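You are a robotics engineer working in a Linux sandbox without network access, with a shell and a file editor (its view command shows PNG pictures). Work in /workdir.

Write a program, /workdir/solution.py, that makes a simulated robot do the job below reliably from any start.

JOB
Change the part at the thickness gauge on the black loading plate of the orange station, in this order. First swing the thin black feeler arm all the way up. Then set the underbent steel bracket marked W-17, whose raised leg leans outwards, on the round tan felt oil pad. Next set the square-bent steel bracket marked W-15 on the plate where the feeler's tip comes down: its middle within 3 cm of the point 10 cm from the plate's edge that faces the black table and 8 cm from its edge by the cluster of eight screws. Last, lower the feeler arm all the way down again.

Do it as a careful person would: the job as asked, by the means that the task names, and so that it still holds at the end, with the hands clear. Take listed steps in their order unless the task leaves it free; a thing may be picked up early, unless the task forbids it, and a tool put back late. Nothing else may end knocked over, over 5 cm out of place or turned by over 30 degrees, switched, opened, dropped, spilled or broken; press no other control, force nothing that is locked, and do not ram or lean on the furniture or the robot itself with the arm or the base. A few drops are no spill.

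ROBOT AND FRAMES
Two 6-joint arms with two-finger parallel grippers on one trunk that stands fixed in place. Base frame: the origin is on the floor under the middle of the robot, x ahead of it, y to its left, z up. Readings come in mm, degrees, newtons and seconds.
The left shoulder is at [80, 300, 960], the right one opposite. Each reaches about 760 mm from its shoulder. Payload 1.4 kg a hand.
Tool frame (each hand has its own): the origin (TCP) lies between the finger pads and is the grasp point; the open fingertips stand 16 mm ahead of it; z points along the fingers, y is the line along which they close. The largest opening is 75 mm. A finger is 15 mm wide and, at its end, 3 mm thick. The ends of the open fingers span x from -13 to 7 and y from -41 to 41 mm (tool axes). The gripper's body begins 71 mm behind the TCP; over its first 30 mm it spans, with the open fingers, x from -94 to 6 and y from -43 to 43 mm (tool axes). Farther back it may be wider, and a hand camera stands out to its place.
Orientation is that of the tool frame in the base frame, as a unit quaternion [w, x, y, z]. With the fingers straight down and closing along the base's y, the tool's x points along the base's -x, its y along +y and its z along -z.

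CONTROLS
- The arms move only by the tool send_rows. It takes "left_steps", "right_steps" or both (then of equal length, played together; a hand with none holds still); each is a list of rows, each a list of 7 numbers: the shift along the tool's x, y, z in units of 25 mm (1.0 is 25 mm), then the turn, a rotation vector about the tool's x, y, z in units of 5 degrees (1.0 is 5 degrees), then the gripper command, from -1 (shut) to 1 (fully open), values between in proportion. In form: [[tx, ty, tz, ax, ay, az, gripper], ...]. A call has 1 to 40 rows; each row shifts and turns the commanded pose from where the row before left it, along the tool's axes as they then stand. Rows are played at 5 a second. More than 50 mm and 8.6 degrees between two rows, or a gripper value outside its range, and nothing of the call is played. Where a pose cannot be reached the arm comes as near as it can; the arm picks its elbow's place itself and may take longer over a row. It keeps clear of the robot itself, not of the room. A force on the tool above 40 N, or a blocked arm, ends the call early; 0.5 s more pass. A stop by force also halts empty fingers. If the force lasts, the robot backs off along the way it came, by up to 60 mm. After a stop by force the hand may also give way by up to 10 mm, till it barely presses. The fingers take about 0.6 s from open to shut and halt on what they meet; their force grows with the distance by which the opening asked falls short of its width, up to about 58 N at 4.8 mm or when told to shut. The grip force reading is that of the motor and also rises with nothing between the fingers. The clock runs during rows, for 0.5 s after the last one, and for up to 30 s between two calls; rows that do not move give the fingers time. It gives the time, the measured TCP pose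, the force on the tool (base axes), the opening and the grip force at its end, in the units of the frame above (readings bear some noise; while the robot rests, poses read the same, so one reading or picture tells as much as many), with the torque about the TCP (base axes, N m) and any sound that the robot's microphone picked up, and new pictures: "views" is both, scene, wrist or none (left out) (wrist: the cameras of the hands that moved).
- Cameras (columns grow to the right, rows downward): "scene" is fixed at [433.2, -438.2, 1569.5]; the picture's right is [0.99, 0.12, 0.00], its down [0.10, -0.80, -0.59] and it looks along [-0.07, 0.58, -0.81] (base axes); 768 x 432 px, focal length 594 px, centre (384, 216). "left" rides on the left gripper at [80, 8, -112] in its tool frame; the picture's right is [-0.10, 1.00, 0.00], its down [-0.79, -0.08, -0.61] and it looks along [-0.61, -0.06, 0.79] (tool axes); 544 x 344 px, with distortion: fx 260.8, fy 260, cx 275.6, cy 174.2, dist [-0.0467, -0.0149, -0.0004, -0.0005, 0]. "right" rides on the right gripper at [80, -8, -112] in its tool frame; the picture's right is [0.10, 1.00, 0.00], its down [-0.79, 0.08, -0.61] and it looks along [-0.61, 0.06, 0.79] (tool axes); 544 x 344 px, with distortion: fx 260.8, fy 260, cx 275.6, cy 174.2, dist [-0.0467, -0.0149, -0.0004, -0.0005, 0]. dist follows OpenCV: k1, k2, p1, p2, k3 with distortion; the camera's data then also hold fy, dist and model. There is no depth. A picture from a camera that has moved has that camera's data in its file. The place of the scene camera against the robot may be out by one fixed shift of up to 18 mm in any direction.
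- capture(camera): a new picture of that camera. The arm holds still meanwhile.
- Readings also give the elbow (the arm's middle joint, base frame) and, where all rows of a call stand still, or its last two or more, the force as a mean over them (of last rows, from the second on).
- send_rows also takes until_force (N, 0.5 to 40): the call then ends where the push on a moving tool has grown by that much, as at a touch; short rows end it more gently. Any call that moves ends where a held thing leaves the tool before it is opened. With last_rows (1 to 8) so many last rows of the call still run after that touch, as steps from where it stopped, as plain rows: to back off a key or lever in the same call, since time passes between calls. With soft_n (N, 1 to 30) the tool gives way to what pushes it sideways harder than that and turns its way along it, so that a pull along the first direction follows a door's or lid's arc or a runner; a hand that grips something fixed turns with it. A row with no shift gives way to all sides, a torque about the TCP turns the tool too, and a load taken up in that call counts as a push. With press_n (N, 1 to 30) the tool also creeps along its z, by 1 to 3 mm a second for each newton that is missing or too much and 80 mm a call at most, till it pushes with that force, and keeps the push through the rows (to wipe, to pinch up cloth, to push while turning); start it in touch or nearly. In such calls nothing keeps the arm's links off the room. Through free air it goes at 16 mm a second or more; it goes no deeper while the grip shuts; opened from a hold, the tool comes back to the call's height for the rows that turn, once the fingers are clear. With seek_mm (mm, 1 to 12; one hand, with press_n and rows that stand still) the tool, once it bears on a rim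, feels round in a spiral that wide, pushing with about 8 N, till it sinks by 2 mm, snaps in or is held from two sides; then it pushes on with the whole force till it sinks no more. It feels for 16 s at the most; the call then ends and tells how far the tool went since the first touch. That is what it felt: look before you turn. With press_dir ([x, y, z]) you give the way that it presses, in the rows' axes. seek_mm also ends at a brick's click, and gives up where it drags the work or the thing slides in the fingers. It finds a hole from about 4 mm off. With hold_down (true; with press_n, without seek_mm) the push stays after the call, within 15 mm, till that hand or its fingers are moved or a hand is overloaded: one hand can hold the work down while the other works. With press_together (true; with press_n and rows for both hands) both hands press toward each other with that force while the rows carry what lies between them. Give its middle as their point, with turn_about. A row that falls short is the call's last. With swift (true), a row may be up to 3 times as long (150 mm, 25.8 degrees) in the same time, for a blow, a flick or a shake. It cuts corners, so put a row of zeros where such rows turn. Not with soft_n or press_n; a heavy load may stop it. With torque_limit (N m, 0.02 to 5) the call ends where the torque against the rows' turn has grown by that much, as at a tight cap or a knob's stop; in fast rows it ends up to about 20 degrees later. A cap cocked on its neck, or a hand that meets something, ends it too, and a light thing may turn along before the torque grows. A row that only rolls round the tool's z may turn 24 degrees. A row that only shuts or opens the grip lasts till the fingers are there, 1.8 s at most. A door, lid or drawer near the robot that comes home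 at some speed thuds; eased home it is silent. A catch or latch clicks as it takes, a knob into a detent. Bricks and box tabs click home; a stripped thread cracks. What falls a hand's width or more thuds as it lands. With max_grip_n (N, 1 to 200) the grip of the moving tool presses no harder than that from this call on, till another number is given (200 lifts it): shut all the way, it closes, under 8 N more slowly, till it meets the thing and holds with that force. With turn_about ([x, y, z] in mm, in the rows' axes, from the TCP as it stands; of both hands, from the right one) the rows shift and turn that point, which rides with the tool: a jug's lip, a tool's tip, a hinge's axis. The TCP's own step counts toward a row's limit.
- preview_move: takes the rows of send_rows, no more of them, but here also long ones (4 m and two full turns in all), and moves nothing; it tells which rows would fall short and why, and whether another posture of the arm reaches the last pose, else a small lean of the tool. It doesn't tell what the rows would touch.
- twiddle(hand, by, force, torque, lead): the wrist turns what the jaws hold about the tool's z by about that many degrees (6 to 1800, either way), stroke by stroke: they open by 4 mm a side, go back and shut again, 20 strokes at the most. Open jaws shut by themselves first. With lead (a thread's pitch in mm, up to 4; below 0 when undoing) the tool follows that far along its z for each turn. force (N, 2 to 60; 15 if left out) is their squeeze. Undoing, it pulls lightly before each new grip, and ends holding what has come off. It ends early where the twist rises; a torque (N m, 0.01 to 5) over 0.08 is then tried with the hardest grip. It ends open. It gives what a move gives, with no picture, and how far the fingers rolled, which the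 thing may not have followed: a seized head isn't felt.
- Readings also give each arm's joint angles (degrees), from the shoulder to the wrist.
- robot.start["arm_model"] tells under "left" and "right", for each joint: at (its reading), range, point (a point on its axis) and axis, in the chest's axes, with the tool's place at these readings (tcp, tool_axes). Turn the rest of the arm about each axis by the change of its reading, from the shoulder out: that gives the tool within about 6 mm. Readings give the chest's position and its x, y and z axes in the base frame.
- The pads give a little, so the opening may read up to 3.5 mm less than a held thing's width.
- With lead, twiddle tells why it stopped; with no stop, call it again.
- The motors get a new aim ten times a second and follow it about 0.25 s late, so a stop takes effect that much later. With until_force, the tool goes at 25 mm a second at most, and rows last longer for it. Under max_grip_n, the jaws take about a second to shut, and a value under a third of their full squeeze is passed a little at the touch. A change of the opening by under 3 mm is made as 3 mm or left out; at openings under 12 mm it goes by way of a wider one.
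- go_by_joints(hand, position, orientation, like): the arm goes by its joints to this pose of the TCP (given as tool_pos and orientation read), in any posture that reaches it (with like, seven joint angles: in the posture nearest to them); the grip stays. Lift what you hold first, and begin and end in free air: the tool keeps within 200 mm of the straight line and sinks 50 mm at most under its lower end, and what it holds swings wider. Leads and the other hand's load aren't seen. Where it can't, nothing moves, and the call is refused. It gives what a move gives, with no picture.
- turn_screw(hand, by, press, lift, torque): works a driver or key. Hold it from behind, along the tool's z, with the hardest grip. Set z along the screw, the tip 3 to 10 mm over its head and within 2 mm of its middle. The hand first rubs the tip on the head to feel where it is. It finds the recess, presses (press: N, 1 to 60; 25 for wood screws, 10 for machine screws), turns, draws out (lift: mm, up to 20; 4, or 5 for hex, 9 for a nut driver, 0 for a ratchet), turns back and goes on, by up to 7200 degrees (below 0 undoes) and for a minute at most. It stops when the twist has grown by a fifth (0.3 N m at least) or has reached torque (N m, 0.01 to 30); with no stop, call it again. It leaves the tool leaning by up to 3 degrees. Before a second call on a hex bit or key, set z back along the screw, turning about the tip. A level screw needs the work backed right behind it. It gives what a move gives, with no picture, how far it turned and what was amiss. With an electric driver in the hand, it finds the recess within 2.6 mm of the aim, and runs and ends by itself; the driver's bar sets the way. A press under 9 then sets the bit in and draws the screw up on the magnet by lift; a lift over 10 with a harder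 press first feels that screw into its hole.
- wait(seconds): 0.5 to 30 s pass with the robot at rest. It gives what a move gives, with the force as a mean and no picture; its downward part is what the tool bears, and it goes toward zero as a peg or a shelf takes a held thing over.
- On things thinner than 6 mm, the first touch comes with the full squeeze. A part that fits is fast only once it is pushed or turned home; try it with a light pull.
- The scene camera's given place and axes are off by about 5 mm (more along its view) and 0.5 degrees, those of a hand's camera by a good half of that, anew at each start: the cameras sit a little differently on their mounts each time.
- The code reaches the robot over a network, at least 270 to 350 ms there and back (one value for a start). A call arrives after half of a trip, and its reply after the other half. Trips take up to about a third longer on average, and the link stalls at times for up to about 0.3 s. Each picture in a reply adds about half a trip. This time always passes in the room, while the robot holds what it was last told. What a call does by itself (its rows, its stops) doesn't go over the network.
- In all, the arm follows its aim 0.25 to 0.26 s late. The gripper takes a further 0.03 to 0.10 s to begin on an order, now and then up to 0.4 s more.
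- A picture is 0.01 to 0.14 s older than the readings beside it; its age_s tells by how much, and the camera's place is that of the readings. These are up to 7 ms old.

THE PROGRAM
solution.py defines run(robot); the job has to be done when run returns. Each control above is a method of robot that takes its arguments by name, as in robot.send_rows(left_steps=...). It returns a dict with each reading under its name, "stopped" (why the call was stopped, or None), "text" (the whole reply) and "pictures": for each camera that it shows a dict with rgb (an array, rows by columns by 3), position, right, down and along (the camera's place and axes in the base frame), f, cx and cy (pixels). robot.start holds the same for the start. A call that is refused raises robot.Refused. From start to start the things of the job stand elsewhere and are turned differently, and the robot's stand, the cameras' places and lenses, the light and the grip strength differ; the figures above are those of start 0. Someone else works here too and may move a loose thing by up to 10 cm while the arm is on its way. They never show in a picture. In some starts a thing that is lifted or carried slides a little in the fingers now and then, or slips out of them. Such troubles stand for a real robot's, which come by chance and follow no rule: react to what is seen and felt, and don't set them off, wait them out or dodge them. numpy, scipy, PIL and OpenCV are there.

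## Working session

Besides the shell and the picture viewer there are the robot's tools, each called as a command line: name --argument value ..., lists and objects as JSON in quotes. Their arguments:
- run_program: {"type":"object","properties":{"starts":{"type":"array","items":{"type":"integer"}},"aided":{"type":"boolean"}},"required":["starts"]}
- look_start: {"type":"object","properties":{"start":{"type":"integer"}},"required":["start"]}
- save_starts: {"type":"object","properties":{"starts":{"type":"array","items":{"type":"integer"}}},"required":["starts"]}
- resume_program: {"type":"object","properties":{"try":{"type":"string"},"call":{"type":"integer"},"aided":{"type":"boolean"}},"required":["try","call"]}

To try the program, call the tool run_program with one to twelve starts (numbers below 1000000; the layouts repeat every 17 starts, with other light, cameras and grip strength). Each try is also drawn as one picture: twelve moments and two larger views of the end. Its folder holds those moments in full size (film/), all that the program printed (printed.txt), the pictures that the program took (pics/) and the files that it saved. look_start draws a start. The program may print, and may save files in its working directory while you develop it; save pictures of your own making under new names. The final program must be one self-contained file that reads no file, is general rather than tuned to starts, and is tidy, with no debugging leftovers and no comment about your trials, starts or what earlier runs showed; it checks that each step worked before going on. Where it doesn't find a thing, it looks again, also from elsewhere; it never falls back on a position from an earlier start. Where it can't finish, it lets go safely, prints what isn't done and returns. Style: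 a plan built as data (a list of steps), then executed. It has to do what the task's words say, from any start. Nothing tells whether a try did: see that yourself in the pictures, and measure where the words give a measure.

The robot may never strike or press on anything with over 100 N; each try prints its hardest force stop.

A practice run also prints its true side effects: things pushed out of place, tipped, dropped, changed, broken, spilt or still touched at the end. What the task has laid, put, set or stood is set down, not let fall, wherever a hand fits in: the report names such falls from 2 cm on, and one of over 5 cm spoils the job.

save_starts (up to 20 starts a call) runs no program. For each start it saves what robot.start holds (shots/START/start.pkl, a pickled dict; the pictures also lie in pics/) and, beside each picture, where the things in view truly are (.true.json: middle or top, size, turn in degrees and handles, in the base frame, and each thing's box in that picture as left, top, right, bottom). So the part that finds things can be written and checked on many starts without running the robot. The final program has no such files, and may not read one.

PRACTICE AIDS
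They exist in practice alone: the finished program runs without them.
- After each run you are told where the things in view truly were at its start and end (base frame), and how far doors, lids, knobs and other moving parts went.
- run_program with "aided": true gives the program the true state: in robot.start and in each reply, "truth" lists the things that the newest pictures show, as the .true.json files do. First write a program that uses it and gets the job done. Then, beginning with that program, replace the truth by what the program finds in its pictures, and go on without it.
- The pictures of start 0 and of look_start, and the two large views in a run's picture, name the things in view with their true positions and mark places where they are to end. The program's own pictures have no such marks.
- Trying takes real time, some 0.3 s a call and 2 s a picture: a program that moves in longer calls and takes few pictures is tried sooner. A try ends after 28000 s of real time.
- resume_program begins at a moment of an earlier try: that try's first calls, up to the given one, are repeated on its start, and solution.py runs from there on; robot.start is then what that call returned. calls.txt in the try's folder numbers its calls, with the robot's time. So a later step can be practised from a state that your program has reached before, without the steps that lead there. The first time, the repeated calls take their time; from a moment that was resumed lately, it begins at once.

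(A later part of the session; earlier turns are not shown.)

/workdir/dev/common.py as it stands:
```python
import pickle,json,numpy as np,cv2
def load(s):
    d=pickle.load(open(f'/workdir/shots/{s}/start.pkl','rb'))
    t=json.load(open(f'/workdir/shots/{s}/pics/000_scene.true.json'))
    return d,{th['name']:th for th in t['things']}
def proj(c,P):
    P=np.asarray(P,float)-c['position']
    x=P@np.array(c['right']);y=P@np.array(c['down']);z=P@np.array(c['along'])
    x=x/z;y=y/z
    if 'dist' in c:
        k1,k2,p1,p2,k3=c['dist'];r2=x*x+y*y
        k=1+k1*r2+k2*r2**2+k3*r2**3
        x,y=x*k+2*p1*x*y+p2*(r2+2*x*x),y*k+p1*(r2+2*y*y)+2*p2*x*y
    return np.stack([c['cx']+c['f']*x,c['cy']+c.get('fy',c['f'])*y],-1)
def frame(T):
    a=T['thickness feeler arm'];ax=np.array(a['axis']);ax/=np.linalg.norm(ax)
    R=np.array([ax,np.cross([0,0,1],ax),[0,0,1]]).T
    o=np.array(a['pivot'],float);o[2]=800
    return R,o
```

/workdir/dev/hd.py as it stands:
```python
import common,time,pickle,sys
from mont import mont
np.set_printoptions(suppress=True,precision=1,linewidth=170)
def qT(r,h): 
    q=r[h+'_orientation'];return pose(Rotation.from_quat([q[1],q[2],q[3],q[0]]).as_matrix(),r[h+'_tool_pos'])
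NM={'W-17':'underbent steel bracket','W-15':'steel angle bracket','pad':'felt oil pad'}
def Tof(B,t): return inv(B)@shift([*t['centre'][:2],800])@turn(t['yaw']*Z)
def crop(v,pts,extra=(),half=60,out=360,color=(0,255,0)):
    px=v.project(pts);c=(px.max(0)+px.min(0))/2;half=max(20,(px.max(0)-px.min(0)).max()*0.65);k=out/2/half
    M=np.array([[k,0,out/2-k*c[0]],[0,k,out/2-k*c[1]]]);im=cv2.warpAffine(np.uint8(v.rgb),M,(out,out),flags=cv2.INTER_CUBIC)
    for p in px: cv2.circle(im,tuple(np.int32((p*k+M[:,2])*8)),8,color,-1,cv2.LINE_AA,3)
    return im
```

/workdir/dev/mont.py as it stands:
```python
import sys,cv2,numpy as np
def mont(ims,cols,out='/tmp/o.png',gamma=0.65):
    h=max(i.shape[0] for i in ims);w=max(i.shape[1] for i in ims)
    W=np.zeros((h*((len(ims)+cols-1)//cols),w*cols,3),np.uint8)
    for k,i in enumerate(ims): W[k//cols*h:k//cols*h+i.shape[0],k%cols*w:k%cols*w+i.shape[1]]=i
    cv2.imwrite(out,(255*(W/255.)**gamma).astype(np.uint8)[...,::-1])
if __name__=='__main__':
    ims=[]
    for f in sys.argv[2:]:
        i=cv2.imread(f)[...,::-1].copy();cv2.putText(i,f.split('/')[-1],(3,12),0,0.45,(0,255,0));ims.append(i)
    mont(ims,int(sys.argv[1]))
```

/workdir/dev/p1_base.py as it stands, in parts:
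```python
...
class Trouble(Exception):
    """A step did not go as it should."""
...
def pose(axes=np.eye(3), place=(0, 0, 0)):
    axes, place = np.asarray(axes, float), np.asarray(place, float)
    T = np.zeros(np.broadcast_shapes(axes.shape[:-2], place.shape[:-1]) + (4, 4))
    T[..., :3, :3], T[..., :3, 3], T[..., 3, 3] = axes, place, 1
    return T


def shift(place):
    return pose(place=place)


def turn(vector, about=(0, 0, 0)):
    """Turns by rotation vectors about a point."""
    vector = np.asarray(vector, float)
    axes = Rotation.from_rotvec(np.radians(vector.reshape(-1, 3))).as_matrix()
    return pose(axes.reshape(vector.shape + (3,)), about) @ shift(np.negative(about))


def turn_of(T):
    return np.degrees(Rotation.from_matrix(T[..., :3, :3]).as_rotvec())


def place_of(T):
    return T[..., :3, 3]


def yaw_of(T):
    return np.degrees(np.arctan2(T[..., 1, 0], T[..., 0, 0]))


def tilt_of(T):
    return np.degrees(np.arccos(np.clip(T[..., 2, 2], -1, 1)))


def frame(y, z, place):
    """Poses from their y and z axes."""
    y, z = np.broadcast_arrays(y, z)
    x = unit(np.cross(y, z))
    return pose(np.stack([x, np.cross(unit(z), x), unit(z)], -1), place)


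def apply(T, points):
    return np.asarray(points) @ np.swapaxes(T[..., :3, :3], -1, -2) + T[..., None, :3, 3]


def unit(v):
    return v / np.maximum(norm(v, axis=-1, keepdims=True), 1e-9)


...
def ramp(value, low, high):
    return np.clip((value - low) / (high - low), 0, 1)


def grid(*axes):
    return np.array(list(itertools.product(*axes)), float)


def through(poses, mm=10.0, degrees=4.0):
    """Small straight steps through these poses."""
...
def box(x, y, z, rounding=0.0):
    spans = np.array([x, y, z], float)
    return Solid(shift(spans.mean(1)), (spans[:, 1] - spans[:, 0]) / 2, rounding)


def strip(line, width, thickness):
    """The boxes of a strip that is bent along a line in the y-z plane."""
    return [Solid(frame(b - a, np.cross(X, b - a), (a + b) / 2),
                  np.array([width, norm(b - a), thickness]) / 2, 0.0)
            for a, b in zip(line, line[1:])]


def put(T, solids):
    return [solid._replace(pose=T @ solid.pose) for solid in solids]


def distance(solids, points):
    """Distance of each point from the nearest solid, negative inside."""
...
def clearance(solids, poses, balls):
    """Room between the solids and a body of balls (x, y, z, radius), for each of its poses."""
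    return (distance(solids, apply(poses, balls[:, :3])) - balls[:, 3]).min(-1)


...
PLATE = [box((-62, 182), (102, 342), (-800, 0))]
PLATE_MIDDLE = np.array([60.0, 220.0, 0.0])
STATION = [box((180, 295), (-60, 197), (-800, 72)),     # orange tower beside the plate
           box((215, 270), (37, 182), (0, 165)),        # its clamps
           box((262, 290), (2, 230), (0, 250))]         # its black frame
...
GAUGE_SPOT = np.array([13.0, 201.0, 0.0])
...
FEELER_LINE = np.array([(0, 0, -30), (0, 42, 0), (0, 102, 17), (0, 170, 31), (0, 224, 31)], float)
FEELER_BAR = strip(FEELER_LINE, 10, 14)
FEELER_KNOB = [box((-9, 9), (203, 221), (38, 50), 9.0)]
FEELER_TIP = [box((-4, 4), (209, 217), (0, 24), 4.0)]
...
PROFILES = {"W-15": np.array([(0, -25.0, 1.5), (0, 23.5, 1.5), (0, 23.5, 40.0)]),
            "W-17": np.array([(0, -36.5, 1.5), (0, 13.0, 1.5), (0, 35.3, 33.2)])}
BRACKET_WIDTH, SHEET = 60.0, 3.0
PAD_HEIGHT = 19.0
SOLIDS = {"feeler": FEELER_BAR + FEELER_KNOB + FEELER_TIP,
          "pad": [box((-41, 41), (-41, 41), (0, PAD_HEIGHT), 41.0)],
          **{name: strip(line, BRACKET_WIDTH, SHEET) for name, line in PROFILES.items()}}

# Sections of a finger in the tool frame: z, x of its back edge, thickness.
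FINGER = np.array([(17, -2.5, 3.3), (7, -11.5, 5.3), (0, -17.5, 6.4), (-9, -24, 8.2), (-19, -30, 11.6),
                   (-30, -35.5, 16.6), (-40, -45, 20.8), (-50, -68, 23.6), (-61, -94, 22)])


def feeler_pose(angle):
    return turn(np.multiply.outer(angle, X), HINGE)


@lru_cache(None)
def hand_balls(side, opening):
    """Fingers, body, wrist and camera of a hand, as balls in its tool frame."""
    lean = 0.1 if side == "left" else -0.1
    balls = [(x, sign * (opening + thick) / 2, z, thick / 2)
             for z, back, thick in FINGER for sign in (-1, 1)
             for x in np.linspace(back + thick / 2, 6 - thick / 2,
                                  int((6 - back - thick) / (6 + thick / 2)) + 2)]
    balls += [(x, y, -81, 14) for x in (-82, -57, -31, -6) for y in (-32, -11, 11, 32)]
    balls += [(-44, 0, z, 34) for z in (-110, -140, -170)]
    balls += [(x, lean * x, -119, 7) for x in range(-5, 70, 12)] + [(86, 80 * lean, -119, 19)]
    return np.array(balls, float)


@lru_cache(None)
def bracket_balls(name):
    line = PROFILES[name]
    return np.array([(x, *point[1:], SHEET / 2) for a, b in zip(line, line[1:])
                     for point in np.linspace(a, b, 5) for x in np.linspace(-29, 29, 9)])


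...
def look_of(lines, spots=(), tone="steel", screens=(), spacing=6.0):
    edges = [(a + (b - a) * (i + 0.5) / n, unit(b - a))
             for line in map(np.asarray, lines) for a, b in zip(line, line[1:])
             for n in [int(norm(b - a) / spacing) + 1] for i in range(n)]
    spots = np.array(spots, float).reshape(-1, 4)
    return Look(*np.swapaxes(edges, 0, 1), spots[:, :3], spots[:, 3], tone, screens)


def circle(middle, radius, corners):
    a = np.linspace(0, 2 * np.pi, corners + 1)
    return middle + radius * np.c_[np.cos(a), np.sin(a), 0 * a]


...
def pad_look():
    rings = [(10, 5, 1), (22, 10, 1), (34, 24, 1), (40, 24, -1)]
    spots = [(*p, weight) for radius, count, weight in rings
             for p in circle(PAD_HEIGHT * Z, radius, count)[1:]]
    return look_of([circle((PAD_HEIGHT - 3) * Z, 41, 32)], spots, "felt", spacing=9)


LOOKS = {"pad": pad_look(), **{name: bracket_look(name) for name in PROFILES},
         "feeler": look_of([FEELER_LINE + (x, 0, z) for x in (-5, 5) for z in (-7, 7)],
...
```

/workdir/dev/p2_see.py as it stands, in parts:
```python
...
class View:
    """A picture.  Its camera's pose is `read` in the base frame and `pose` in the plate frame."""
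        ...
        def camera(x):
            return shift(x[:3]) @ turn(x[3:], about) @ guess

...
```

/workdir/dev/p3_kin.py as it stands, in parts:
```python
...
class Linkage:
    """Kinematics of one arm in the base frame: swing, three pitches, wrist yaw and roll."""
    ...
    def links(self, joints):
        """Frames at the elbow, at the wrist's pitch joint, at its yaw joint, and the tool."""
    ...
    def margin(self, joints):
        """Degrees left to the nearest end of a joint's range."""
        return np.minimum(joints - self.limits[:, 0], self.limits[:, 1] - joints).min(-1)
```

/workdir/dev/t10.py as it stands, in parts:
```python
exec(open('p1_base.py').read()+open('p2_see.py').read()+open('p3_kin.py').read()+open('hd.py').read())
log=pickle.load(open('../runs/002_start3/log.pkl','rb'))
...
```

```bash
cd /workdir/dev; python3 - <<'E'
s=open('p1_base.py').read()
a=s.index('@lru_cache(None)\ndef hand_balls');b=s.index('@lru_cache(None)\ndef bracket_balls')
s=s[:a]+'''@lru_cache(None)
def hand_balls(side, opening):
    """Fingers, body and camera of a hand, as balls (x, y, z, radius) in its tool frame."""
    finger = [(x, thick / 2, min(z, 16), thick / 2) for z, back, thick in FINGER
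              for x in np.linspace(back + thick / 2, 6 - thick / 2, int((6 - back) / (7 + thick / 2)) + 1)]
    finger += [(x, y, -62, 7) for x in np.linspace(-89, 1, 7) for y in (4, 19)]
    balls = [(x, sign * (opening / 2 + y), z, radius) for x, y, z, radius in finger for sign in (-1, 1)]
    balls += [(x, y, -79, 15) for x in (-82, -57, -31, -6) for y in (-32, -11, 11, 32)]
    balls += [(-44, 0, z, 33) for z in (-110, -140, -170)]
    lean = 0.1 if side == "left" else -0.1
    balls += [(x, lean * x, -119, 8) for x in range(-5, 70, 12)] + [(86, 80 * lean, -119, 20)]
    return np.array(balls, float)


'''+s[b:]
s=s.replace(''', (-50, -68, 23.6), (-61, -94, 22)])
''',''', (-50, -68, 23.6)])
FOREARM_BALLS = np.array([(0, 0, 0, 48), *np.linspace((-45, 0, 45, 48), (0, 0, 252, 42), 6)])
WRIST_BALLS = np.array([(0, 0, 35, 38), (-45, 0, 45, 30), (-40, 0, 74, 34), (-68, 0, 74, 37)], float)
''')
s=s.replace("circle((PAD_HEIGHT - 3) * Z, 41, 32)","circle((PAD_HEIGHT - 2) * Z, 41, 32)")
s=s.replace('''LOOKS = {"pad": pad_look(),''','''def fingers_look():
    z, back, thick = FINGER.T
    outline = np.r_[np.c_[back, 0 * z, z][5::-1], [(5, 0, 16)], np.c_[5 + 0 * z, thick, z]]
    return look_of([(outline + WIDE_OPEN / 2 * Y) * (1, sign, 1) for sign in (-1, 1)], spacing=2)


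LOOKS = {"pad": pad_look(), "fingers": fingers_look(),''')
s=s.replace('''# Sections of a finger''','''WIDE_OPEN = 75.0
# Sections of a finger''')
open('p1_base.py','w').write(s)
E
cat > p4_arm.py <<'E'


def risk(room):
    """How likely this much room is too little."""
    return np.exp(np.minimum(-np.asarray(room) / 4, 5))


class Arm:
    """Moves a hand's true place, rather than its read place, along poses in the plate frame."""

    FRICTION = np.array([0.25, 0.7, 0.45, 0.35, 0.3, 0.28])     # degrees by which each joint trails

    def __init__(self, robot, side):
        self.robot, self.side = robot, side
        self.linkage = Linkage(robot.start["arm_model"][side], robot.start["chest position"])
        self.plate = np.eye(4)          # the plate frame in the base frame
        self.error = np.eye(4)          # turn and shift of the true tool against the read one
        self.note(robot.start)
        self.camera = inv(self.read) @ View(robot.start["pictures"][side]).read
        self.opening = WIDE_OPEN
        self.home = None
        self.aim_at(self.read)

    def note(self, reply):
        w, x, y, z = reply[self.side + "_orientation"]
        self.read = pose(Rotation.from_quat([x, y, z, w]).as_matrix(), reply[self.side + "_tool_pos"])
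        self.width, self.squeeze = reply[self.side + "_width"], reply[self.side + "_finger_force"]
        self.angles = reply[self.side + "_joint angles"]

    def aim_at(self, command):
        self.sent, self.aim, self.lead = command, self.linkage.joints(command), np.zeros(6)

    @property
    def tool(self):
        read = inv(self.plate) @ self.read
        return pose(self.error[:3, :3] @ read[:3, :3], place_of(read) + place_of(self.error))

    def correct(self, tool):
        """Takes note of where the tool truly is."""
        read = inv(self.plate) @ self.read
        self.error = pose(tool[:3, :3] @ read[:3, :3].T, place_of(tool) - place_of(read))

    def joints(self, tools):
        read = pose(self.error[:3, :3].T @ tools[..., :3, :3], place_of(tools) - place_of(self.error))
        return self.linkage.joints(self.plate @ read)

    def balls(self, tools, opening):
        """Hand, wrist and forearm at these poses, as balls."""
        fore, wrist, _ = self.linkage.links(self.linkage.joints(self.plate @ tools))
        parts = [(tools, hand_balls(self.side, round(opening))),
                 (inv(self.plate) @ wrist, WRIST_BALLS), (inv(self.plate) @ fore, FOREARM_BALLS)]
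        return (np.concatenate([apply(T, balls[:, :3]) for T, balls in parts], -2),
                np.concatenate([balls[:, 3] for _, balls in parts]))

    def danger(self, tools, opening, solids, target=()):
        """Risk at each pose of falling short or of hitting something; plate and target may be near."""
        total = risk(2 * self.linkage.margin(self.joints(tools)))
        able = total < 1
        total[~able] += 100
        if able.any():
            middles, radii = self.balls(tools[able], opening)
            for group, slack in ((solids, 0), (PLATE, 6), (target, 7)):
                total[able] += risk((distance(group, middles) - radii).min(-1) + slack)
        return total

    def send(self, commands, rest=1, **options):
        """Plays these commanded poses (base frame), then stands still for some rows."""
        commands = np.array([self.sent, *commands, *[commands[-1]] * rest])
        steps = inv(commands[:-1]) @ commands[1:]
        grip = np.full(len(steps), 2 * self.opening / WIDE_OPEN - 1)
        rows = np.c_[place_of(steps) / 25, turn_of(steps) / 5, grip].tolist()
        for first in range(0, len(rows), 40):
            reply = self.robot.send_rows(**{self.side + "_steps": rows[first:first + 40]}, **options)
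            self.note(reply)
            if reply["stopped"]:
                self.aim_at(self.read)
                raise Trouble(f"the {self.side} hand was stopped: {reply['stopped']}")
        self.sent = commands[-1]

    def move(self, poses, mm=6.0, within=None):
        """Goes through these poses by `mm` a row, ahead of the joints' friction."""
        joints = self.joints(through([self.tool, *poses], mm, min(mm / 2, 6))[1:])
        joints = np.clip(joints, *self.linkage.limits.T)
        leads = []
        for aim in joints:
            self.lead = np.clip(self.lead + 2 * (aim - self.aim), -self.FRICTION, self.FRICTION)
            self.aim = aim
            leads.append(self.lead)
        self.send(through([self.sent, *self.linkage.tool(joints + leads)], 45, 8)[1:])
        for _ in range(3 if within else 0):
            miss = place_of(self.linkage.tool(self.aim)) - place_of(self.read)
            if norm(miss) > 14:
                raise Trouble(f"the {self.side} hand is held back by {norm(miss):.0f} mm")
            if norm(miss) < within:
                break
            self.send([shift(miss) @ self.sent])

    def set_fingers(self, opening, **options):
        self.opening = opening
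        self.send([self.sent], rest=2, **options)
E
cat > p5_plan.py <<'E'


# ---------------------------------------------------------------- choosing grips and paths

Hold = namedtuple("Hold", "arm tool grip opening risk")     # grip: the tool in the held thing's frame
Way = namedtuple("Way", "poses risk")
Move = namedtuple("Move", "hold goal risk")


def solids_of(where, *but):
    """The station and the things where they are, but for the named ones."""
    return STATION + [solid for name, T in where.items() if name not in but
                      for solid in put(T, SOLIDS[name])]


def way_off(arm, tool, opening, name, where):
    """Where open fingers best draw back to from a thing, and so where they best come from."""
    slants = np.radians(np.arange(-75, 76, 15))
    ways = np.c_[np.sin(slants), 0 * slants, -np.cos(slants)] @ tool[:3, :3].T
    ways = np.concatenate([length * np.r_[ways, unit(ways + 0.3 * Z)] for length in (42, 58)])
    paths = shift(ways[:, None] * np.linspace(0.2, 1, 5)[:, None]) @ tool
    risks = arm.danger(paths, opening, solids_of(where, name, arm.side), put(where[name], SOLIDS[name]))
    risks = risks.max(1) + arm.danger(paths[:, -1], opening, solids_of(where, arm.side)) / 3
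    risks += 0.0004 * (58 - ways[:, 2])
    return Way(paths[risks.argmin(), -1:], risks.min())


def route(arm, start, end, opening, solids, load=None):
    """A way between two poses of the tool: as low and as straight as there is room for."""
    def danger(path):
        return (arm.danger(path, opening, solids)
                + (0 if load is None else risk(clearance(solids + PLATE, path, load)))).max()

    least = danger(np.array([start, end]))
    middles = [shift((place_of(end) - place_of(start)) / 2) @ start @ turn(turn_of(inv(start) @ end) / 2),
               inv(arm.plate) @ arm.linkage.tool((arm.joints(start) + arm.joints(end)) / 2)]
    price = 0.0001 if load is None else 0.0006
    detours = [(price * (rise + norm(aside) / 2 + 20 * kind), rise, shift(aside) @ middle)
               for rise in (0, 20, 45, 80, 130) for aside in [0 * X, *circle(0, 50, 6)[1:]]
               for kind, middle in enumerate(middles)]
    best = Way([end], np.inf)
    for cost, rise, middle in sorted(detours, key=lambda detour: detour[0]):
        if cost + least > 0.9 * best.risk:
            break
        level = min(start[2, 3], end[2, 3]) + rise
        poses = [shift(max(level - T[2, 3], 0) * Z) @ T for T in (start, middle, end)] + [end]
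        total = cost + danger(through([start, *poses], 14, 6))
        best = Way(poses, total) if total < best.risk else best
    return best


def visit_risk(arm, tool, opening, name, where):
    """Risk on the empty hand's way between its home and a hold on a thing."""
    off = way_off(arm, tool, opening, name, where)
    return off.risk + route(arm, off.poses[0], arm.home, opening, solids_of(where, arm.side)).risk


def feeler_move(arms, where, angle):
    """The best hold on the feeler's bar for swinging it to this angle."""
    along, roll, pitch, flip = grid((150, 170, 188), range(-60, 61, 15), range(-70, 71, 10), (0, 180)).T
    spots = np.c_[0 * along, along, np.interp(along, *FEELER_LINE.T[1:])]
    grips = (shift(spots) @ turn(np.outer(roll, Y)) @ turn(np.outer(pitch, X)) @ frame(X, -Z, 0 * X)
             @ turn(np.outer(flip, Z)) @ shift(4 * X))
    arc = feeler_pose(np.linspace(turn_of(where["feeler"])[0], angle, 5))
    costs = 0.03 * (roll / 45) ** 2 + 0.01 * (pitch / 45) ** 2
    costs += risk(clearance(FEELER_KNOB + FEELER_TIP, grips, hand_balls("left", 10)) + 6)
    moves = []
    for arm in arms:
        risks = costs + risk(clearance(FEELER_BAR, grips, hand_balls(arm.side, 36)) + 7)
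        risks += arm.danger(arc @ grips[:, None], 36, solids_of(where, "feeler", arm.side)).max(1)
        for i in np.argsort(risks)[:6]:
            moves.append(Move(Hold(arm, arc[0] @ grips[i], grips[i], 36, risks[i]), arc[-1], risks[i]))
    best = Move(None, None, np.inf)
    for hold, goal, total in sorted(moves, key=lambda move: move.risk):
        if total < min(best.risk, HOPELESS):
            total += sum(visit_risk(hold.arm, T @ hold.grip, 36, "feeler", {**where, "feeler": T})
                         for T in arc[[0, -1]]) / 2
            best = Move(hold, goal, total) if total < best.risk else best
    return best


def bracket_grips(name):
    """Families of grips: the grips, their costs, and the ways of closing on the bracket askew
    (twist, lean, opening, cost), which turn it into line between the fingers."""
    _, bend, top = PROFILES[name]
    up = unit(top - bend)
    across = np.cross(up, X)
    slant, along, flip = grid(range(-72, 73, 8), (-21, -13, 0, 13, 21), (0, 180)).T
    pinches = (shift(top - (12 if name == "W-15" else 7) * up + np.outer(along, X))
               @ turn(np.outer(slant, across)) @ frame(across, -up, 0 * X) @ turn(np.outer(flip, Z))
               @ shift(4 * X))
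    yield (pinches, 0.03 * (along / 21) ** 2,
           [(twist, lean, 24 + 0.65 * abs(twist) + 0.4 * abs(lean),
             0.1 * (twist / 45) ** 2 + 0.15 * (lean / 24) ** 2)
            for twist, lean in grid(range(-45, 46, 15), range(-24, 25, 12))])
    slant, flip = grid(range(-72, 73, 8), (0, 180)).T
    spans = (shift(top - 14 * up) @ turn(np.outer(slant, X)) @ frame(X, -Z, 0 * X)
             @ turn(np.outer(flip, Z)) @ shift(6 * X))
    yield (spans, 0.02 + 0 * slant,
           [(twist, 0, WIDE_OPEN, 0.02 * (twist / 10) ** 2) for twist in range(-20, 21, 10)])


def bracket_holds(arms, where, name):
    """For each arm and grip, the best way to take the bracket where it lies."""
    holds = []
    for arm, (grips, costs, skews) in itertools.product(arms, bracket_grips(name)):
        solids, square = solids_of(where, name, arm.side), where[name] @ grips
        tools, risks = [], []
        for twist, lean, opening, cost in skews:
            tool = (turn(twist * Z, place_of(square)) @ turn(lean * where[name][:3, 0], place_of(square))
                    @ square)
            total = costs + cost + arm.danger(tool, opening, solids, put(where[name], SOLIDS[name]))
            if twist or lean:
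                total += risk(clearance(solids, tool @ inv(grips), bracket_balls(name)) + 8)
            tools.append(tool)
            risks.append(total)
        holds += [Hold(arm, tools[k][i], grips[i], skews[k][2], risks[k][i])
                  for i, k in enumerate(np.argmin(risks, 0)) if risks[k][i] < HOPELESS]
    return sorted(holds, key=lambda hold: hold.risk)[:80]


def release_opening(hold):
    return WIDE_OPEN if hold.opening == WIDE_OPEN else 22.0


def carry(hold, name, start, goal, where):
    """The tool's way with a bracket, from a pose of the bracket to just above its goal."""
    level = max(start[2, 3], goal[2, 3] + HOVER)
    ends = [shift((level - T[2, 3]) * Z) @ T @ hold.grip for T in (start, goal)]
    load = np.c_[apply(inv(hold.grip), bracket_balls(name)[:, :3]), bracket_balls(name)[:, 3]]
    way = route(hold.arm, *ends, release_opening(hold) - 15, solids_of(where, name, hold.arm.side), load)
    return Way([ends[0], *way.poses], way.risk)


def bracket_move(holds, where, name, goals, costs, later=lambda where: 0.0):
    """The best pair of a hold and a goal, counting the risk that it leaves for the later step."""
    balls = bracket_balls(name)
    costs = costs + risk(clearance(solids_of(where, name), shift(2 * Z) @ goals, balls) + 4)
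    table = np.array([hold.risk + costs + hold.arm.danger(
        goals @ hold.grip, release_opening(hold), solids_of(where, name, hold.arm.side)) for hold in holds])
    hunch, left_over, best = table.copy(), {}, Move(None, None, np.inf)
    for _ in range(14 if holds else 0):
        i, j = np.unravel_index(hunch.argmin(), hunch.shape)
        if table[i, j] > min(best.risk, HOPELESS):
            break
        hold, after = holds[i], {**where, name: goals[j]}
        start = hold.tool @ inv(hold.grip)
        taking = 0.0
        if name in where:
            taking = visit_risk(hold.arm, hold.tool, hold.opening, name, where) / 2
            start = shift(HOVER * Z) @ start
        setting = carry(hold, name, start, goals[j], where).risk
        setting += visit_risk(hold.arm, goals[j] @ hold.grip, release_opening(hold), name, after) / 2
        total = table[i, j] + taking + setting
        if total < best.risk:
            if j not in left_over:
                left_over[j] = min(later(after), HOPELESS)
            total += left_over[j]
            best = Move(hold, goals[j], total) if total < best.risk else best
        hunch[i] += taking + setting / 3
        hunch[:, j] += setting / 3 + left_over.get(j, 0) / 2
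        hunch[i, j] = np.inf
    return best
E
```

```text
(no output)
```

```bash
cd /workdir/dev; python3 - <<'E'
s=open('p1_base.py').read()
s=s.replace('''          **{name: strip(line''','''          **dict.fromkeys(SIDES, [box((-100, 105), (-62, 62), (-280, 16), 30.0)]),
          **{name: strip(line''')
s=s.replace('PAD_HEIGHT = 19.0\n','PAD_HEIGHT = 19.0\nSIDES = ("left", "right")\n')
open('p1_base.py','w').write(s)
s=open('p5_plan.py').read()
s=s.replace('''Move = namedtuple("Move", "hold goal risk")
''','''Move = namedtuple("Move", "hold goal risk")
HOPELESS = 2.0      # a risk that is not taken
HOVER = 17.0        # how high a bracket is carried
''')
s+='''

def pad_goals(where):
    yaws = np.arange(0, 360, 15)
    goals = shift(place_of(where["pad"]) + PAD_HEIGHT * Z) @ turn(np.outer(yaws, Z)) @ shift(5 * Y)
    return goals, np.zeros(len(goals))


def gauge_goals(where):
    """Poses of W-15 near the gauge's spot in which its raised leg is out of the feeler's way."""
    offsets = grid(range(-18, 19, 3), range(-18, 19, 3), [0])
    goals = shift(GAUGE_SPOT + offsets)[:, None] @ turn(np.outer(range(0, 360, 10), Z))
    leg = bracket_balls("W-15")[bracket_balls("W-15")[:, 2] > SHEET]
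    costs = risk(clearance(SOLIDS["feeler"], goals, leg)) + risk(28 - norm(offsets, axis=1))[:, None]
    fair = np.flatnonzero(costs.min(0) < 0.3)
    return goals[costs.argmin(0)[fair], fair], costs.min(0)[fair]


def outlooks(arm, distances, height):
    """Poses all round the plate from which a hand's camera sees it past the fingers."""
    bearing, far = grid(range(0, 360, 10), distances).T
    tilt = np.degrees(np.arctan2(far, height)) - 21
    return (shift(PLATE_MIDDLE) @ turn(np.outer(bearing, Z)) @ shift(height * Z - np.outer(far, X))
            @ turn(-np.outer(tilt, Y)) @ frame(Y, -Z, 0 * X) @ shift(-place_of(arm.camera)))


def home_of(arm, other, scene):
    """Where a hand watches the plate, out of the way of the other arm and of the scene camera."""
    tools = outlooks(arm, (300, 350, 400, 480, 560), 320)
    middles, radii = arm.balls(tools, WIDE_OPEN)
    rays = middles - place_of(scene)
    shadows = middles - rays * (middles[..., 2] / np.minimum(rays[..., 2], -1))[..., None]
    in_sight = (distance(PLATE, shadows) - 1.5 * radii).min(1)
    shoulder = apply(inv(arm.plate), [other.linkage.root])[0]
    lane = np.linspace(shoulder, PLATE_MIDDLE, 12)
    in_lane = (norm((middles[:, :, None] - lane)[..., :2], axis=-1).min(-1) - radii).min(1)
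    joints = arm.joints(tools)
    costs = (arm.danger(tools, WIDE_OPEN, STATION) + risk(arm.linkage.margin(joints))
             + risk((distance(STATION, middles) - radii).min(1) / 3)
             + ramp(in_sight, 40, -80) + ramp(in_lane, 190, 90)
             + norm(place_of(tools) - PLATE_MIDDLE, axis=1) / 400 + abs(joints[:, 5]) / 300)
    return tools[costs.argmin()]
'''
open('p5_plan.py','w').write(s)
E
cat > off.py <<'E'
exec(''.join(open(f).read() for f in('p1_base.py','p2_see.py','p3_kin.py','p4_arm.py','p5_plan.py','hd.py')))
class Fake: pass
def setup(s):
    d,T=common.load(s);R,o=common.frame(T);B=pose(R,o);r=Fake();r.start=d
    arms=[Arm(r,h) for h in SIDES]
    for a in arms: a.plate=B
    sc=inv(B)@View(d['pictures']['scene']).read
    where={k:Tof(B,T[NM[k]]) for k in NM};where['feeler']=feeler_pose(0.)
    for a,b in zip(arms,arms[::-1]): a.home=where[a.side]=home_of(a,b,sc)
    return arms,where,B
def desc(m,name,where):
    if m.hold is None: return 'NONE'
    h=m.hold;z=h.tool[:3,2]
    sk=turn_of(inv(where[name])@h.tool@inv(h.grip))
    return f'{h.arm.side[0]} risk {m.risk:.2f} hold {h.risk:.2f} open {h.opening:.0f} tilt {np.degrees(np.arccos(-z[2])):.0f} skew {sk.round()} at {place_of(h.grip).round()} q {h.arm.joints(h.tool).round()} goal {place_of(m.goal)[:2].round()} {yaw_of(m.goal):.0f}'
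def plan(arms,where,out=print):
    t=time.time()
    down=lambda w: feeler_move(arms,w,0.).risk
    def w15(w,later=lambda w:0): return bracket_move(bracket_holds(arms,w,'W-15'),w,'W-15',*gauge_goals(w),later)
    m1=feeler_move(arms,where,40.);out('  up  ',desc(m1,'feeler',where),'%.1fs'%(time.time()-t));where={**where,'feeler':feeler_pose(40.)}
    m2=bracket_move(bracket_holds(arms,where,'W-17'),where,'W-17',*pad_goals(where),lambda w:w15(w).risk);out('  W17 ',desc(m2,'W-17',where),'%.1fs'%(time.time()-t))
    where['W-17']=m2.goal if m2.hold else pad_goals(where)[0][0]
    m3=w15(where,down);out('  W15 ',desc(m3,'W-15',where),'%.1fs'%(time.time()-t))
    where['W-15']=m3.goal if m3.hold else gauge_goals(where)[0][0]
    m4=feeler_move(arms,where,0.);out('  down',desc(m4,'feeler',where),'%.1fs'%(time.time()-t))
    return m1,m2,m3,m4
if __name__=='__main__':
  for s in map(int,sys.argv[1:]):
    arms,where,B=setup(s)
    print(s,*[f'{place_of(B@a.home).round()} {a.joints(a.home).round()}' for a in arms],*[f'{k} {place_of(where[k])[:2].round()} {yaw_of(where[k]):.0f}' for k in NM])
    plan(arms,where)
E
export OMP_NUM_THREADS=1; python3 -m cProfile -s tottime off.py 3 | head -40
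```

```text
3 [ 285.  158. 1064.] [-32. -17.  88.  78.  -2.   3.] [ 315. -183. 1064.] [ 21. -12.  85.  80.  12. -21.] W-17 [ 18. 298.] 43 W-15 [124. 151.] -92 pad [152. 243.] 171
  up   r risk 0.12 hold 0.09 open 36 tilt 36 skew [ 0. -0.  0.] at [  1. 174.  30.] q [ 26.  33.  91.  22. -10.  73.] goal [  0. -22.] 0 0.1s
  W17  l risk 0.89 hold 0.05 open 24 tilt 75 skew [0. 0. 0.] at [14. 29. 24.] q [-20.  35. 128. -44. -58.  61.] goal [147. 241.] 105 24.5s
  W15  l risk 0.69 hold 0.34 open 39 tilt 49 skew [12.  2. 15.] at [-3. 24. 25.] q [-29.  57.  53.  21.   5.  11.] goal [ 13. 201.] -90 28.0s
  down r risk 0.19 hold 0.17 open 36 tilt 23 skew [ 0. -0. -0.] at [  1. 153.  25.] q [10. 46. 48. 66.  9. 77.] goal [0. 0.] 0 28.1s
         19474807 function calls (19458513 primitive calls) in 28.801 seconds

   Ordered by: internal time

   ncalls  tottime  percall  cumtime  percall filename:lineno(function)
   353176    6.187    0.000    6.187    0.000 <string>:126(outside)
    30323    3.447    0.000   12.361    0.000 <string>:121(distance)
   220670    1.137    0.000    2.509    0.000 _linalg.py:557(inv)
    20365    1.115    0.000    4.800    0.000 <string>:520(joints)
    85785    1.071    0.000    2.359    0.000 <string>:42(turn)
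   352674    1.007    0.000    2.324    0.000 <string>:31(pose)
    30529    0.896    0.000    0.958    0.000 <string>:72(apply)
   273671    0.659    0.000    0.659    0.000 {method 'reduce' of 'numpy.ufunc' objects}
    40873    0.588    0.000    1.823    0.000 numeric.py:1556(cross)
   305936    0.560    0.000    0.880    0.000 numeric.py:1420(normalize_axis_tuple)
    23188    0.508    0.000    1.817    0.000 <string>:49(turn_of)
     9984    0.476    0.000    2.548    0.000 <string>:535(links)
     9665    0.447    0.000   18.624    0.002 <string>:604(danger)
    23188    0.428    0.000    0.839    0.000 numeric.py:2373(isclose)
   352733    0.412    0.000    0.451    0.000 _stride_tricks_impl.py:413(_broadcast_shape)
   152968    0.405    0.000    1.461    0.000 numeric.py:1482(moveaxis)
     5620    0.402    0.000    3.689    0.001 <string>:92(through)
   224232    0.379    0.000    0.379    0.000 {built-in method builtins.abs}
   352674    0.364    0.000    1.015    0.000 _stride_tricks_impl.py:433(broadcast_shapes)
   115552    0.328    0.000    0.578    0.000 _linalg.py:2623(norm)
     9292    0.272    0.000    5.566    0.001 <string>:596(balls)
      692    0.269    0.000   17.495    0.025 <string>:679(route)
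  1303136    0.252    0.000    0.252    0.000 {built-in method numpy.asarray}
    26760    0.246    0.000    0.352    0.000 function_base.py:26(linspace)
   528952    0.234    0.000    0.234    0.000 {method 'astype' of 'numpy.ndarray' objects}
   776549    0.233    0.000    0.233    0.000 {built-in method numpy.empty}
   243858    0.227    0.000    0.451    0.000 _linalg.py:207(_commonType)
    30323    0.225    0.000    0.225    0.000 {built-in method numpy.ascontiguousarray}
   101827    0.210    0.000    0.690    0.000 <string>:80(dot)
   243880    0.170    0.000    0.359    0.000 _ufunc_config.py:448(__enter__)
```

```bash
cd /workdir/dev; python3 - <<'E'
s=open('p1_base.py').read()
s=s.replace('''STATION = [box((180, 295)''','''STATION = [box((-250, 400), (-300, 500), (-800, -25)),  # what lies round the plate
           box((180, 295)''')
open('p1_base.py','w').write(s)
s=open('p5_plan.py').read()
s=s.replace('''def bracket_move(holds, where, name, goals, costs, later=lambda where: 0.0):
    """The best pair of a hold and a goal, counting the risk that it leaves for the later step."""
    balls = bracket_balls(name)
    costs = costs + risk(clearance(solids_of(where, name), shift(2 * Z) @ goals, balls) + 4)
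    table = np.array([hold.risk + costs + hold.arm.danger(
        goals @ hold.grip, release_opening(hold), solids_of(where, name, hold.arm.side)) for hold in holds])
''','''def risk_table(holds, where, name, goals, costs):
    """The risk at the two ends of a bracket's move, for each hold and each goal."""
    costs = costs + risk(clearance(solids_of(where, name), shift(8 * Z) @ goals, bracket_balls(name)) + 6)
    return np.array([hold.risk + costs + hold.arm.danger(goals @ hold.grip, release_opening(hold),
                                                         solids_of(where, name, hold.arm.side))
                     for hold in holds])


def bracket_move(holds, where, name, goals, costs, later=lambda where: 0.0):
    """The best pair of a hold and a goal, counting the risk that it leaves for the later step."""
    table = risk_table(holds, where, name, goals, costs)
''')
s=s.replace('''            if twist or lean:
''','''            total += 0.1 * ramp(180 - tilt_of(tool), 30, 80) ** 2
            if twist or lean:
''')
open('p5_plan.py','w').write(s)
s=open('off.py').read()
s=s.replace("lambda w:w15(w).risk)","lambda w:risk_table(bracket_holds(arms,w,'W-15'),w,'W-15',*gauge_goals(w)).min(initial=9))")
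open('off.py','w').write(s)
E
export OMP_NUM_THREADS=1; python3 off.py 0 1 2 3 4 5 6 7 8 > /tmp/a.txt & python3 off.py 9 10 11 12 13 14 15 16 > /tmp/b.txt; wait; cat /tmp/a.txt /tmp/b.txt | sed 's/\. /  /g; s/\.\]/]/g; s/  */ /g'
```

```text
0 [ 285 158 1064] [-32 -17 88 78 -2 3] [ 285 -145 1065] [ 34 -15 87 78 0 -1] W-17 [ 30 286] 137 W-15 [ 88 134] 42 pad [148 288] 78
 up r risk 0.12 hold 0.09 open 36 tilt 36 skew [ 0 -0 0] at [ 1 174 30] q [ 26 33 91 22 -10 73] goal [ 0 -22] 0 0.1s
 W17 l risk 0.38 hold 0.12 open 75 tilt 48 skew [0 0 0] at [ 0 23 17] q [-27 39 84 28 -40 50] goal [153 288] -90 5.4s
 W15 r risk 0.41 hold 0.18 open 53 tilt 32 skew [ -0 -0 -45] at [18 24 26] q [ 28 60 39 50 7 -12] goal [ 19 204] -60 8.8s
 down r risk 0.13 hold 0.11 open 36 tilt 26 skew [ 0 -0 -0] at [ 1 173 29] q [ 9 48 42 72 20 74] goal [0 0] 0 8.9s
1 [ 319 192 1064] [-20 -13 85 78 -7 13] [ 350 -148 1064] [ 25 -3 77 78 10 -17] W-17 [ 33 273] 151 W-15 [127 173] -92 pad [153 292] 103
 up r risk 0.16 hold 0.13 open 36 tilt 45 skew [0 0 0] at [ 0 174 31] q [20 43 83 12 18 71] goal [ 0 -22] 0 0.2s
 W17 l risk 0.61 hold 0.12 open 75 tilt 48 skew [ 0 0 -0] at [ 0 23 17] q [-23 41 82 22 -35 40] goal [158 292] -90 4.4s
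 W15 l risk 0.76 hold 0.41 open 29 tilt 41 skew [12 -0 -0] at [-24 24 25] q [-20 56 50 33 -9 28] goal [ 16 201] -70 7.1s
 down r risk 0.20 hold 0.17 open 36 tilt 23 skew [ 0 -0 -0] at [ 2 153 24] q [17 58 25 74 -3 83] goal [0 0] 0 7.3s
2 [ 251 193 1064] [-28 -26 93 83 -4 6] [ 280 -147 1065] [ 33 -16 87 79 6 -11] W-17 [ 51 181] -87 W-15 [131 155] 99 pad [112 296] 83
 up r risk 0.12 hold 0.09 open 36 tilt 31 skew [-0 -0 -0] at [ 0 174 30] q [28 32 92 25 -2 76] goal [ 0 -22] 0 0.3s
 W17 r risk 0.48 hold 0.16 open 75 tilt 48 skew [ 0 -0 -10] at [ 0 23 17] q [35 43 80 8 2 -2] goal [117 298] -75 6.6s
 W15 l risk 0.30 hold 0.04 open 24 tilt 32 skew [-0 0 0] at [ 3 24 26] q [-28 54 50 44 -4 7] goal [ 13 216] 0 11.2s
 down r risk 0.12 hold 0.10 open 36 tilt 15 skew [-0 0 -0] at [ 1 153 24] q [20 49 37 80 -6 75] goal [0 0] 0 11.6s
3 [ 285 158 1064] [-32 -17 88 78 -2 3] [ 315 -183 1064] [ 21 -12 85 80 12 -21] W-17 [ 18 298] 43 W-15 [124 151] -92 pad [152 243] 171
 up r risk 0.12 hold 0.09 open 36 tilt 36 skew [ 0 -0 0] at [ 1 174 30] q [ 26 33 91 22 -10 73] goal [ 0 -22] 0 0.1s
 W17 l risk 0.46 hold 0.08 open 24 tilt 51 skew [0 0 0] at [10 33 30] q [ -22 29 126 -20 -27 -108] goal [151 247] 15 4.8s
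 W15 l risk 0.71 hold 0.39 open 39 tilt 49 skew [12 2 15] at [-16 24 25] q [-28 54 59 18 5 12] goal [ 19 207] -40 9.0s
 down r risk 0.12 hold 0.10 open 36 tilt 33 skew [ 0 -0 0] at [ 1 174 30] q [ 6 55 33 79 30 70] goal [0 0] 0 9.3s
4 [ 285 227 1065] [-14 -22 91 82 -10 18] [ 223 -119 1075] [ 52 -24 92 79 -10 14] W-17 [ 38 272] -7 W-15 [105 151] 112 pad [141 264] -97
 up r risk 0.12 hold 0.09 open 36 tilt 36 skew [ 0 -0 0] at [ 1 174 30] q [ 34 40 79 28 -14 80] goal [ 0 -22] 0 0.3s
 W17 l risk 0.31 hold 0.08 open 24 tilt 46 skew [-0 -0 -0] at [24 32 29] q [-35 27 121 -10 22 105] goal [138 268] 45 5.3s
 W15 l risk 0.36 hold 0.04 open 24 tilt 32 skew [0 0 0] at [ 3 24 26] q [-27 59 41 48 2 -3] goal [ 7 216] 10 8.1s
 down r risk 0.15 hold 0.13 open 36 tilt 26 skew [ 0 -0 -0] at [ 1 173 29] q [16 52 35 73 17 82] goal [0 0] 0 8.4s
5 [ 319 192 1064] [-20 -13 85 78 -7 13] [ 350 -148 1065] [ 25 -3 76 78 10 -18] W-17 [ 16 281] 101 W-15 [ 73 152] 71 pad [131 261] -43
 up r risk 0.16 hold 0.13 open 36 tilt 45 skew [0 0 0] at [ 0 174 31] q [20 43 83 12 18 71] goal [ 0 -22] 0 0.2s
 W17 r risk 0.35 hold 0.08 open 24 tilt 46 skew [0 0 0] at [-24 32 29] q [ 50 42 91 9 -28 -96] goal [126 261] 90 5.5s
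 W15 l risk 0.49 hold 0.08 open 34 tilt 40 skew [ 0 0 -15] at [24 24 25] q [-23 67 27 61 -32 48] goal [ 4 216] 30 9.1s
 down r risk 0.22 hold 0.19 open 36 tilt 23 skew [ 0 -0 -0] at [ 2 153 24] q [17 57 26 74 -3 82] goal [0 0] 0 9.4s
6 [ 285 158 1064] [-32 -17 88 78 -2 3] [ 315 -183 1065] [ 21 -13 85 80 12 -21] W-17 [ 42 238] 174 W-15 [102 132] -64 pad [150 266] 107
 up r risk 0.12 hold 0.09 open 36 tilt 36 skew [ 0 -0 0] at [ 1 174 30] q [ 26 33 91 22 -10 73] goal [ 0 -22] 0 0.1s
 W17 l risk 0.30 hold 0.12 open 75 tilt 48 skew [ 0 0 -0] at [ 0 23 17] q [-32 41 84 8 -14 13] goal [155 266] -90 5.1s
 W15 l risk 0.21 hold 0.03 open 24 tilt 48 skew [-0 -0 -0] at [-3 24 25] q [-31 58 51 24 9 -8] goal [ 19 207] -40 9.5s
 down r risk 0.12 hold 0.10 open 36 tilt 33 skew [ 0 -0 0] at [ 1 174 30] q [ 6 55 33 79 30 70] goal [0 0] 0 9.6s
7 [ 285 158 1064] [-32 -17 88 78 -2 3] [ 315 -183 1064] [ 21 -12 84 80 12 -21] W-17 [ 27 250] -133 W-15 [ 94 151] -16 pad [148 264] -105
 up r risk 0.12 hold 0.09 open 36 tilt 36 skew [ 0 -0 0] at [ 1 174 30] q [ 26 33 91 22 -10 73] goal [ 0 -22] 0 0.1s
 W17 l risk 0.30 hold 0.12 open 75 tilt 48 skew [ 0 -0 -0] at [ 0 23 17] q [-41 41 82 18 31 -32] goal [148 259] 180 6.0s
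 W15 r risk 0.23 hold 0.04 open 24 tilt 32 skew [-0 -0 -0] at [-3 24 26] q [30 63 34 51 -1 1] goal [ 19 204] -60 9.8s
 down r risk 0.13 hold 0.11 open 36 tilt 26 skew [ 0 -0 -0] at [ 1 173 29] q [ 9 48 42 72 20 74] goal [0 0] 0 10.1s
8 [ 249 192 1064] [-28 -27 94 83 -3 6] [ 250 -110 1065] [ 47 -16 87 79 -6 10] W-17 [ 15 278] 10 W-15 [ 95 162] -89 pad [120 265] -151
 up r risk 0.11 hold 0.09 open 36 tilt 31 skew [-0 -0 -0] at [ 0 174 30] q [29 32 91 25 -2 76] goal [ 0 -22] 0 0.4s
 W17 l risk 0.28 hold 0.08 open 24 tilt 46 skew [-0 -0 0] at [24 32 29] q [-53 30 110 16 41 70] goal [117 269] 30 4.7s
 W15 l risk 0.23 hold 0.05 open 24 tilt 24 skew [-0 0 0] at [-4 24 26] q [-26 63 31 63 -7 16] goal [ 19 207] -40 10.6s
 down r risk 0.12 hold 0.10 open 36 tilt 33 skew [ 0 -0 0] at [ 1 174 30] q [11 44 52 68 29 75] goal [0 0] 0 10.9s
9 [ 284 158 1063] [-32 -17 88 78 -2 3] [ 194 -135 1075] [ 60 -28 93 85 -20 30] W-17 [ 21 257] 0 W-15 [ 49 130] -36 pad [141 260] -135
 up r risk 0.18 hold 0.15 open 36 tilt 46 skew [ 0 -0 -0] at [ -0 174 31] q [14 40 89 15 31 65] goal [ 0 -22] 0 0.2s
 W17 l risk 0.29 hold 0.08 open 24 tilt 46 skew [-0 -0 -0] at [24 32 29] q [-49 37 99 11 34 86] goal [139 265] 30 5.0s
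 W15 r risk 0.34 hold 0.06 open 34 tilt 40 skew [ -0 -0 -15] at [10 24 25] q [ 31 55 52 40 -23 30] goal [ 19 204] -60 8.5s
 down r risk 0.13 hold 0.11 open 36 tilt 26 skew [ 0 -0 -0] at [ 1 173 29] q [ 9 48 42 72 20 74] goal [0 0] 0 8.7s
10 [ 230 328 1047] [ 9 -30 97 90 0 -1] [ 283 41 1075] [ 55 10 62 74 9 -13] W-17 [ 38 200] 1 W-15 [145 168] -5 pad [145 308] -103
 up l risk 0.21 hold 0.12 open 36 tilt 50 skew [-0 0 0] at [ 0 153 24] q [ 1 19 123 -12 -1 1] goal [ 0 -22] 0 0.3s
 W17 l risk 0.27 hold 0.08 open 24 tilt 46 skew [-0 -0 -0] at [24 32 29] q [-12 21 128 4 39 77] goal [141 310] 60 4.7s
 W15 l risk 0.67 hold 0.10 open 34 tilt 48 skew [ -0 -0 -15] at [-16 24 25] q [ 8 24 108 21 41 -51] goal [ 16 213] -10 9.2s
 down l risk 0.21 hold 0.16 open 36 tilt 10 skew [-0 0 0] at [ 0 173 28] q [ 1 54 24 92 -0 1] goal [0 0] 0 9.4s
11 [ 284 156 1064] [-32 -17 88 78 -1 2] [ 315 -183 1064] [ 21 -12 84 80 12 -21] W-17 [ 13 289] -14 W-15 [ 83 154] 118 pad [126 308] -99
 up r risk 0.12 hold 0.10 open 36 tilt 36 skew [ 0 -0 0] at [ 1 174 30] q [ 26 33 91 22 -10 73] goal [ 0 -22] 0 0.1s
 W17 l risk 0.36 hold 0.06 open 24 tilt 51 skew [-0 -0 0] at [ 3 33 30] q [-52 33 115 -7 36 97] goal [126 313] 0 6.0s
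 W15 l risk 0.57 hold 0.12 open 29 tilt 34 skew [12 -0 0] at [ 3 24 26] q [-32 67 27 53 -2 -19] goal [ 1 213] 50 9.5s
 down r risk 0.20 hold 0.17 open 36 tilt 33 skew [ 0 -0 0] at [ 1 174 30] q [ 6 55 33 79 30 70] goal [0 0] 0 9.7s
12 [ 286 157 1065] [-32 -16 88 78 -2 3] [ 315 -183 1064] [ 21 -12 84 80 12 -21] W-17 [ 14 269] -77 W-15 [ 64 130] -6 pad [131 248] -83
 up r risk 0.16 hold 0.13 open 36 tilt 36 skew [ 0 -0 0] at [ 1 174 30] q [ 26 33 91 22 -10 73] goal [ 0 -22] 0 0.2s
 W17 r risk 0.34 hold 0.12 open 75 tilt 48 skew [ 0 -0 0] at [ 0 23 17] q [ 35 37 92 6 17 -16] goal [135 246] -120 6.6s
 W15 r risk 0.31 hold 0.08 open 34 tilt 32 skew [ 0 -0 -15] at [18 24 26] q [28 60 39 49 -2 4] goal [ 19 207] -40 10.2s
 down r risk 0.12 hold 0.10 open 36 tilt 33 skew [ 0 -0 0] at [ 1 174 30] q [ 6 55 33 79 30 70] goal [0 0] 0 10.3s
13 [ 251 192 1064] [-28 -26 93 83 -4 6] [ 280 -148 1065] [ 32 -16 87 79 6 -11] W-17 [ 21 301] 72 W-15 [ 35 127] -121 pad [138 293] -135
 up r risk 0.12 hold 0.09 open 36 tilt 31 skew [-0 -0 -0] at [ 0 174 30] q [28 32 92 25 -2 76] goal [ 0 -22] 0 0.2s
 W17 l risk 0.30 hold 0.06 open 75 tilt 40 skew [-0 -0 -0] at [ 0 23 26] q [-58 35 99 41 40 96] goal [133 293] 90 6.3s
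 W15 l risk 0.31 hold 0.09 open 24 tilt 40 skew [-0 -0 -0] at [-24 24 25] q [-27 58 44 49 -29 41] goal [ 19 207] -40 10.2s
 down r risk 0.12 hold 0.10 open 36 tilt 33 skew [ 0 -0 0] at [ 1 174 30] q [11 44 52 68 29 75] goal [0 0] 0 10.5s
14 [ 287 158 1065] [-32 -16 88 79 -2 3] [ 315 -183 1064] [ 21 -12 85 80 12 -21] W-17 [ 18 300] -143 W-15 [143 137] -75 pad [154 266] 0
 up r risk 0.12 hold 0.09 open 36 tilt 36 skew [ 0 -0 0] at [ 1 174 30] q [ 26 33 91 22 -10 73] goal [ 0 -22] 0 0.1s
 W17 l risk 1.23 hold 0.13 open 75 tilt 56 skew [-0 -0 -0] at [ 0 24 17] q [-42 31 108 -10 28 -21] goal [155 261] -165 5.1s
 W15 l risk 3.14 hold 1.72 open 29 tilt 49 skew [12 -0 -0] at [-24 24 25] q [-27 55 57 19 6 11] goal [ 19 204] -60 8.3s
 down r risk 0.13 hold 0.11 open 36 tilt 26 skew [ 0 -0 -0] at [ 1 173 29] q [ 9 48 42 72 20 74] goal [0 0] 0 8.6s
15 [ 286 158 1064] [-31 -17 88 78 -2 3] [ 315 -182 1065] [ 21 -12 84 80 12 -21] W-17 [ 4 279] -154 W-15 [106 136] 94 pad [131 258] -126
 up r risk 0.12 hold 0.09 open 36 tilt 36 skew [ 0 -0 0] at [ 1 174 30] q [ 26 33 91 22 -10 73] goal [ 0 -22] 0 0.1s
 W17 l risk 0.36 hold 0.12 open 75 tilt 48 skew [0 0 0] at [ 0 23 17] q [-41 34 98 3 16 -15] goal [136 257] -105 6.8s
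 W15 l risk 0.41 hold 0.04 open 24 tilt 40 skew [0 0 0] at [ 3 24 25] q [-31 64 34 42 -6 7] goal [ 4 216] 30 10.1s
 down r risk 0.18 hold 0.15 open 36 tilt 23 skew [ 0 -0 -0] at [ 1 153 25] q [10 46 48 66 9 77] goal [0 0] 0 10.5s
16 [ 225 309 1047] [ 4 -31 98 91 -1 3] [ 309 62 1064] [ 54 23 45 82 8 -14] W-17 [ 42 239] 171 W-15 [104 126] 28 pad [145 296] -171
 up l risk 0.27 hold 0.22 open 36 tilt 50 skew [-0 0 0] at [ 0 173 28] q [ -8 15 127 -12 6 -5] goal [ 0 -22] 0 0.6s
 W17 l risk 0.37 hold 0.12 open 75 tilt 48 skew [ 0 0 -0] at [ 0 23 17] q [ 2 10 136 -13 -8 8] goal [141 292] 135 7.7s
 W15 l risk 0.40 hold 0.06 open 34 tilt 24 skew [ 0 0 15] at [ 4 24 26] q [ 10 34 83 50 -20 55] goal [ 16 213] -10 14.1s
 down l risk 0.22 hold 0.17 open 36 tilt 10 skew [-0 0 0] at [ 0 173 28] q [-5 55 22 93 1 -5] goal [0 0] 0 14.8s
```

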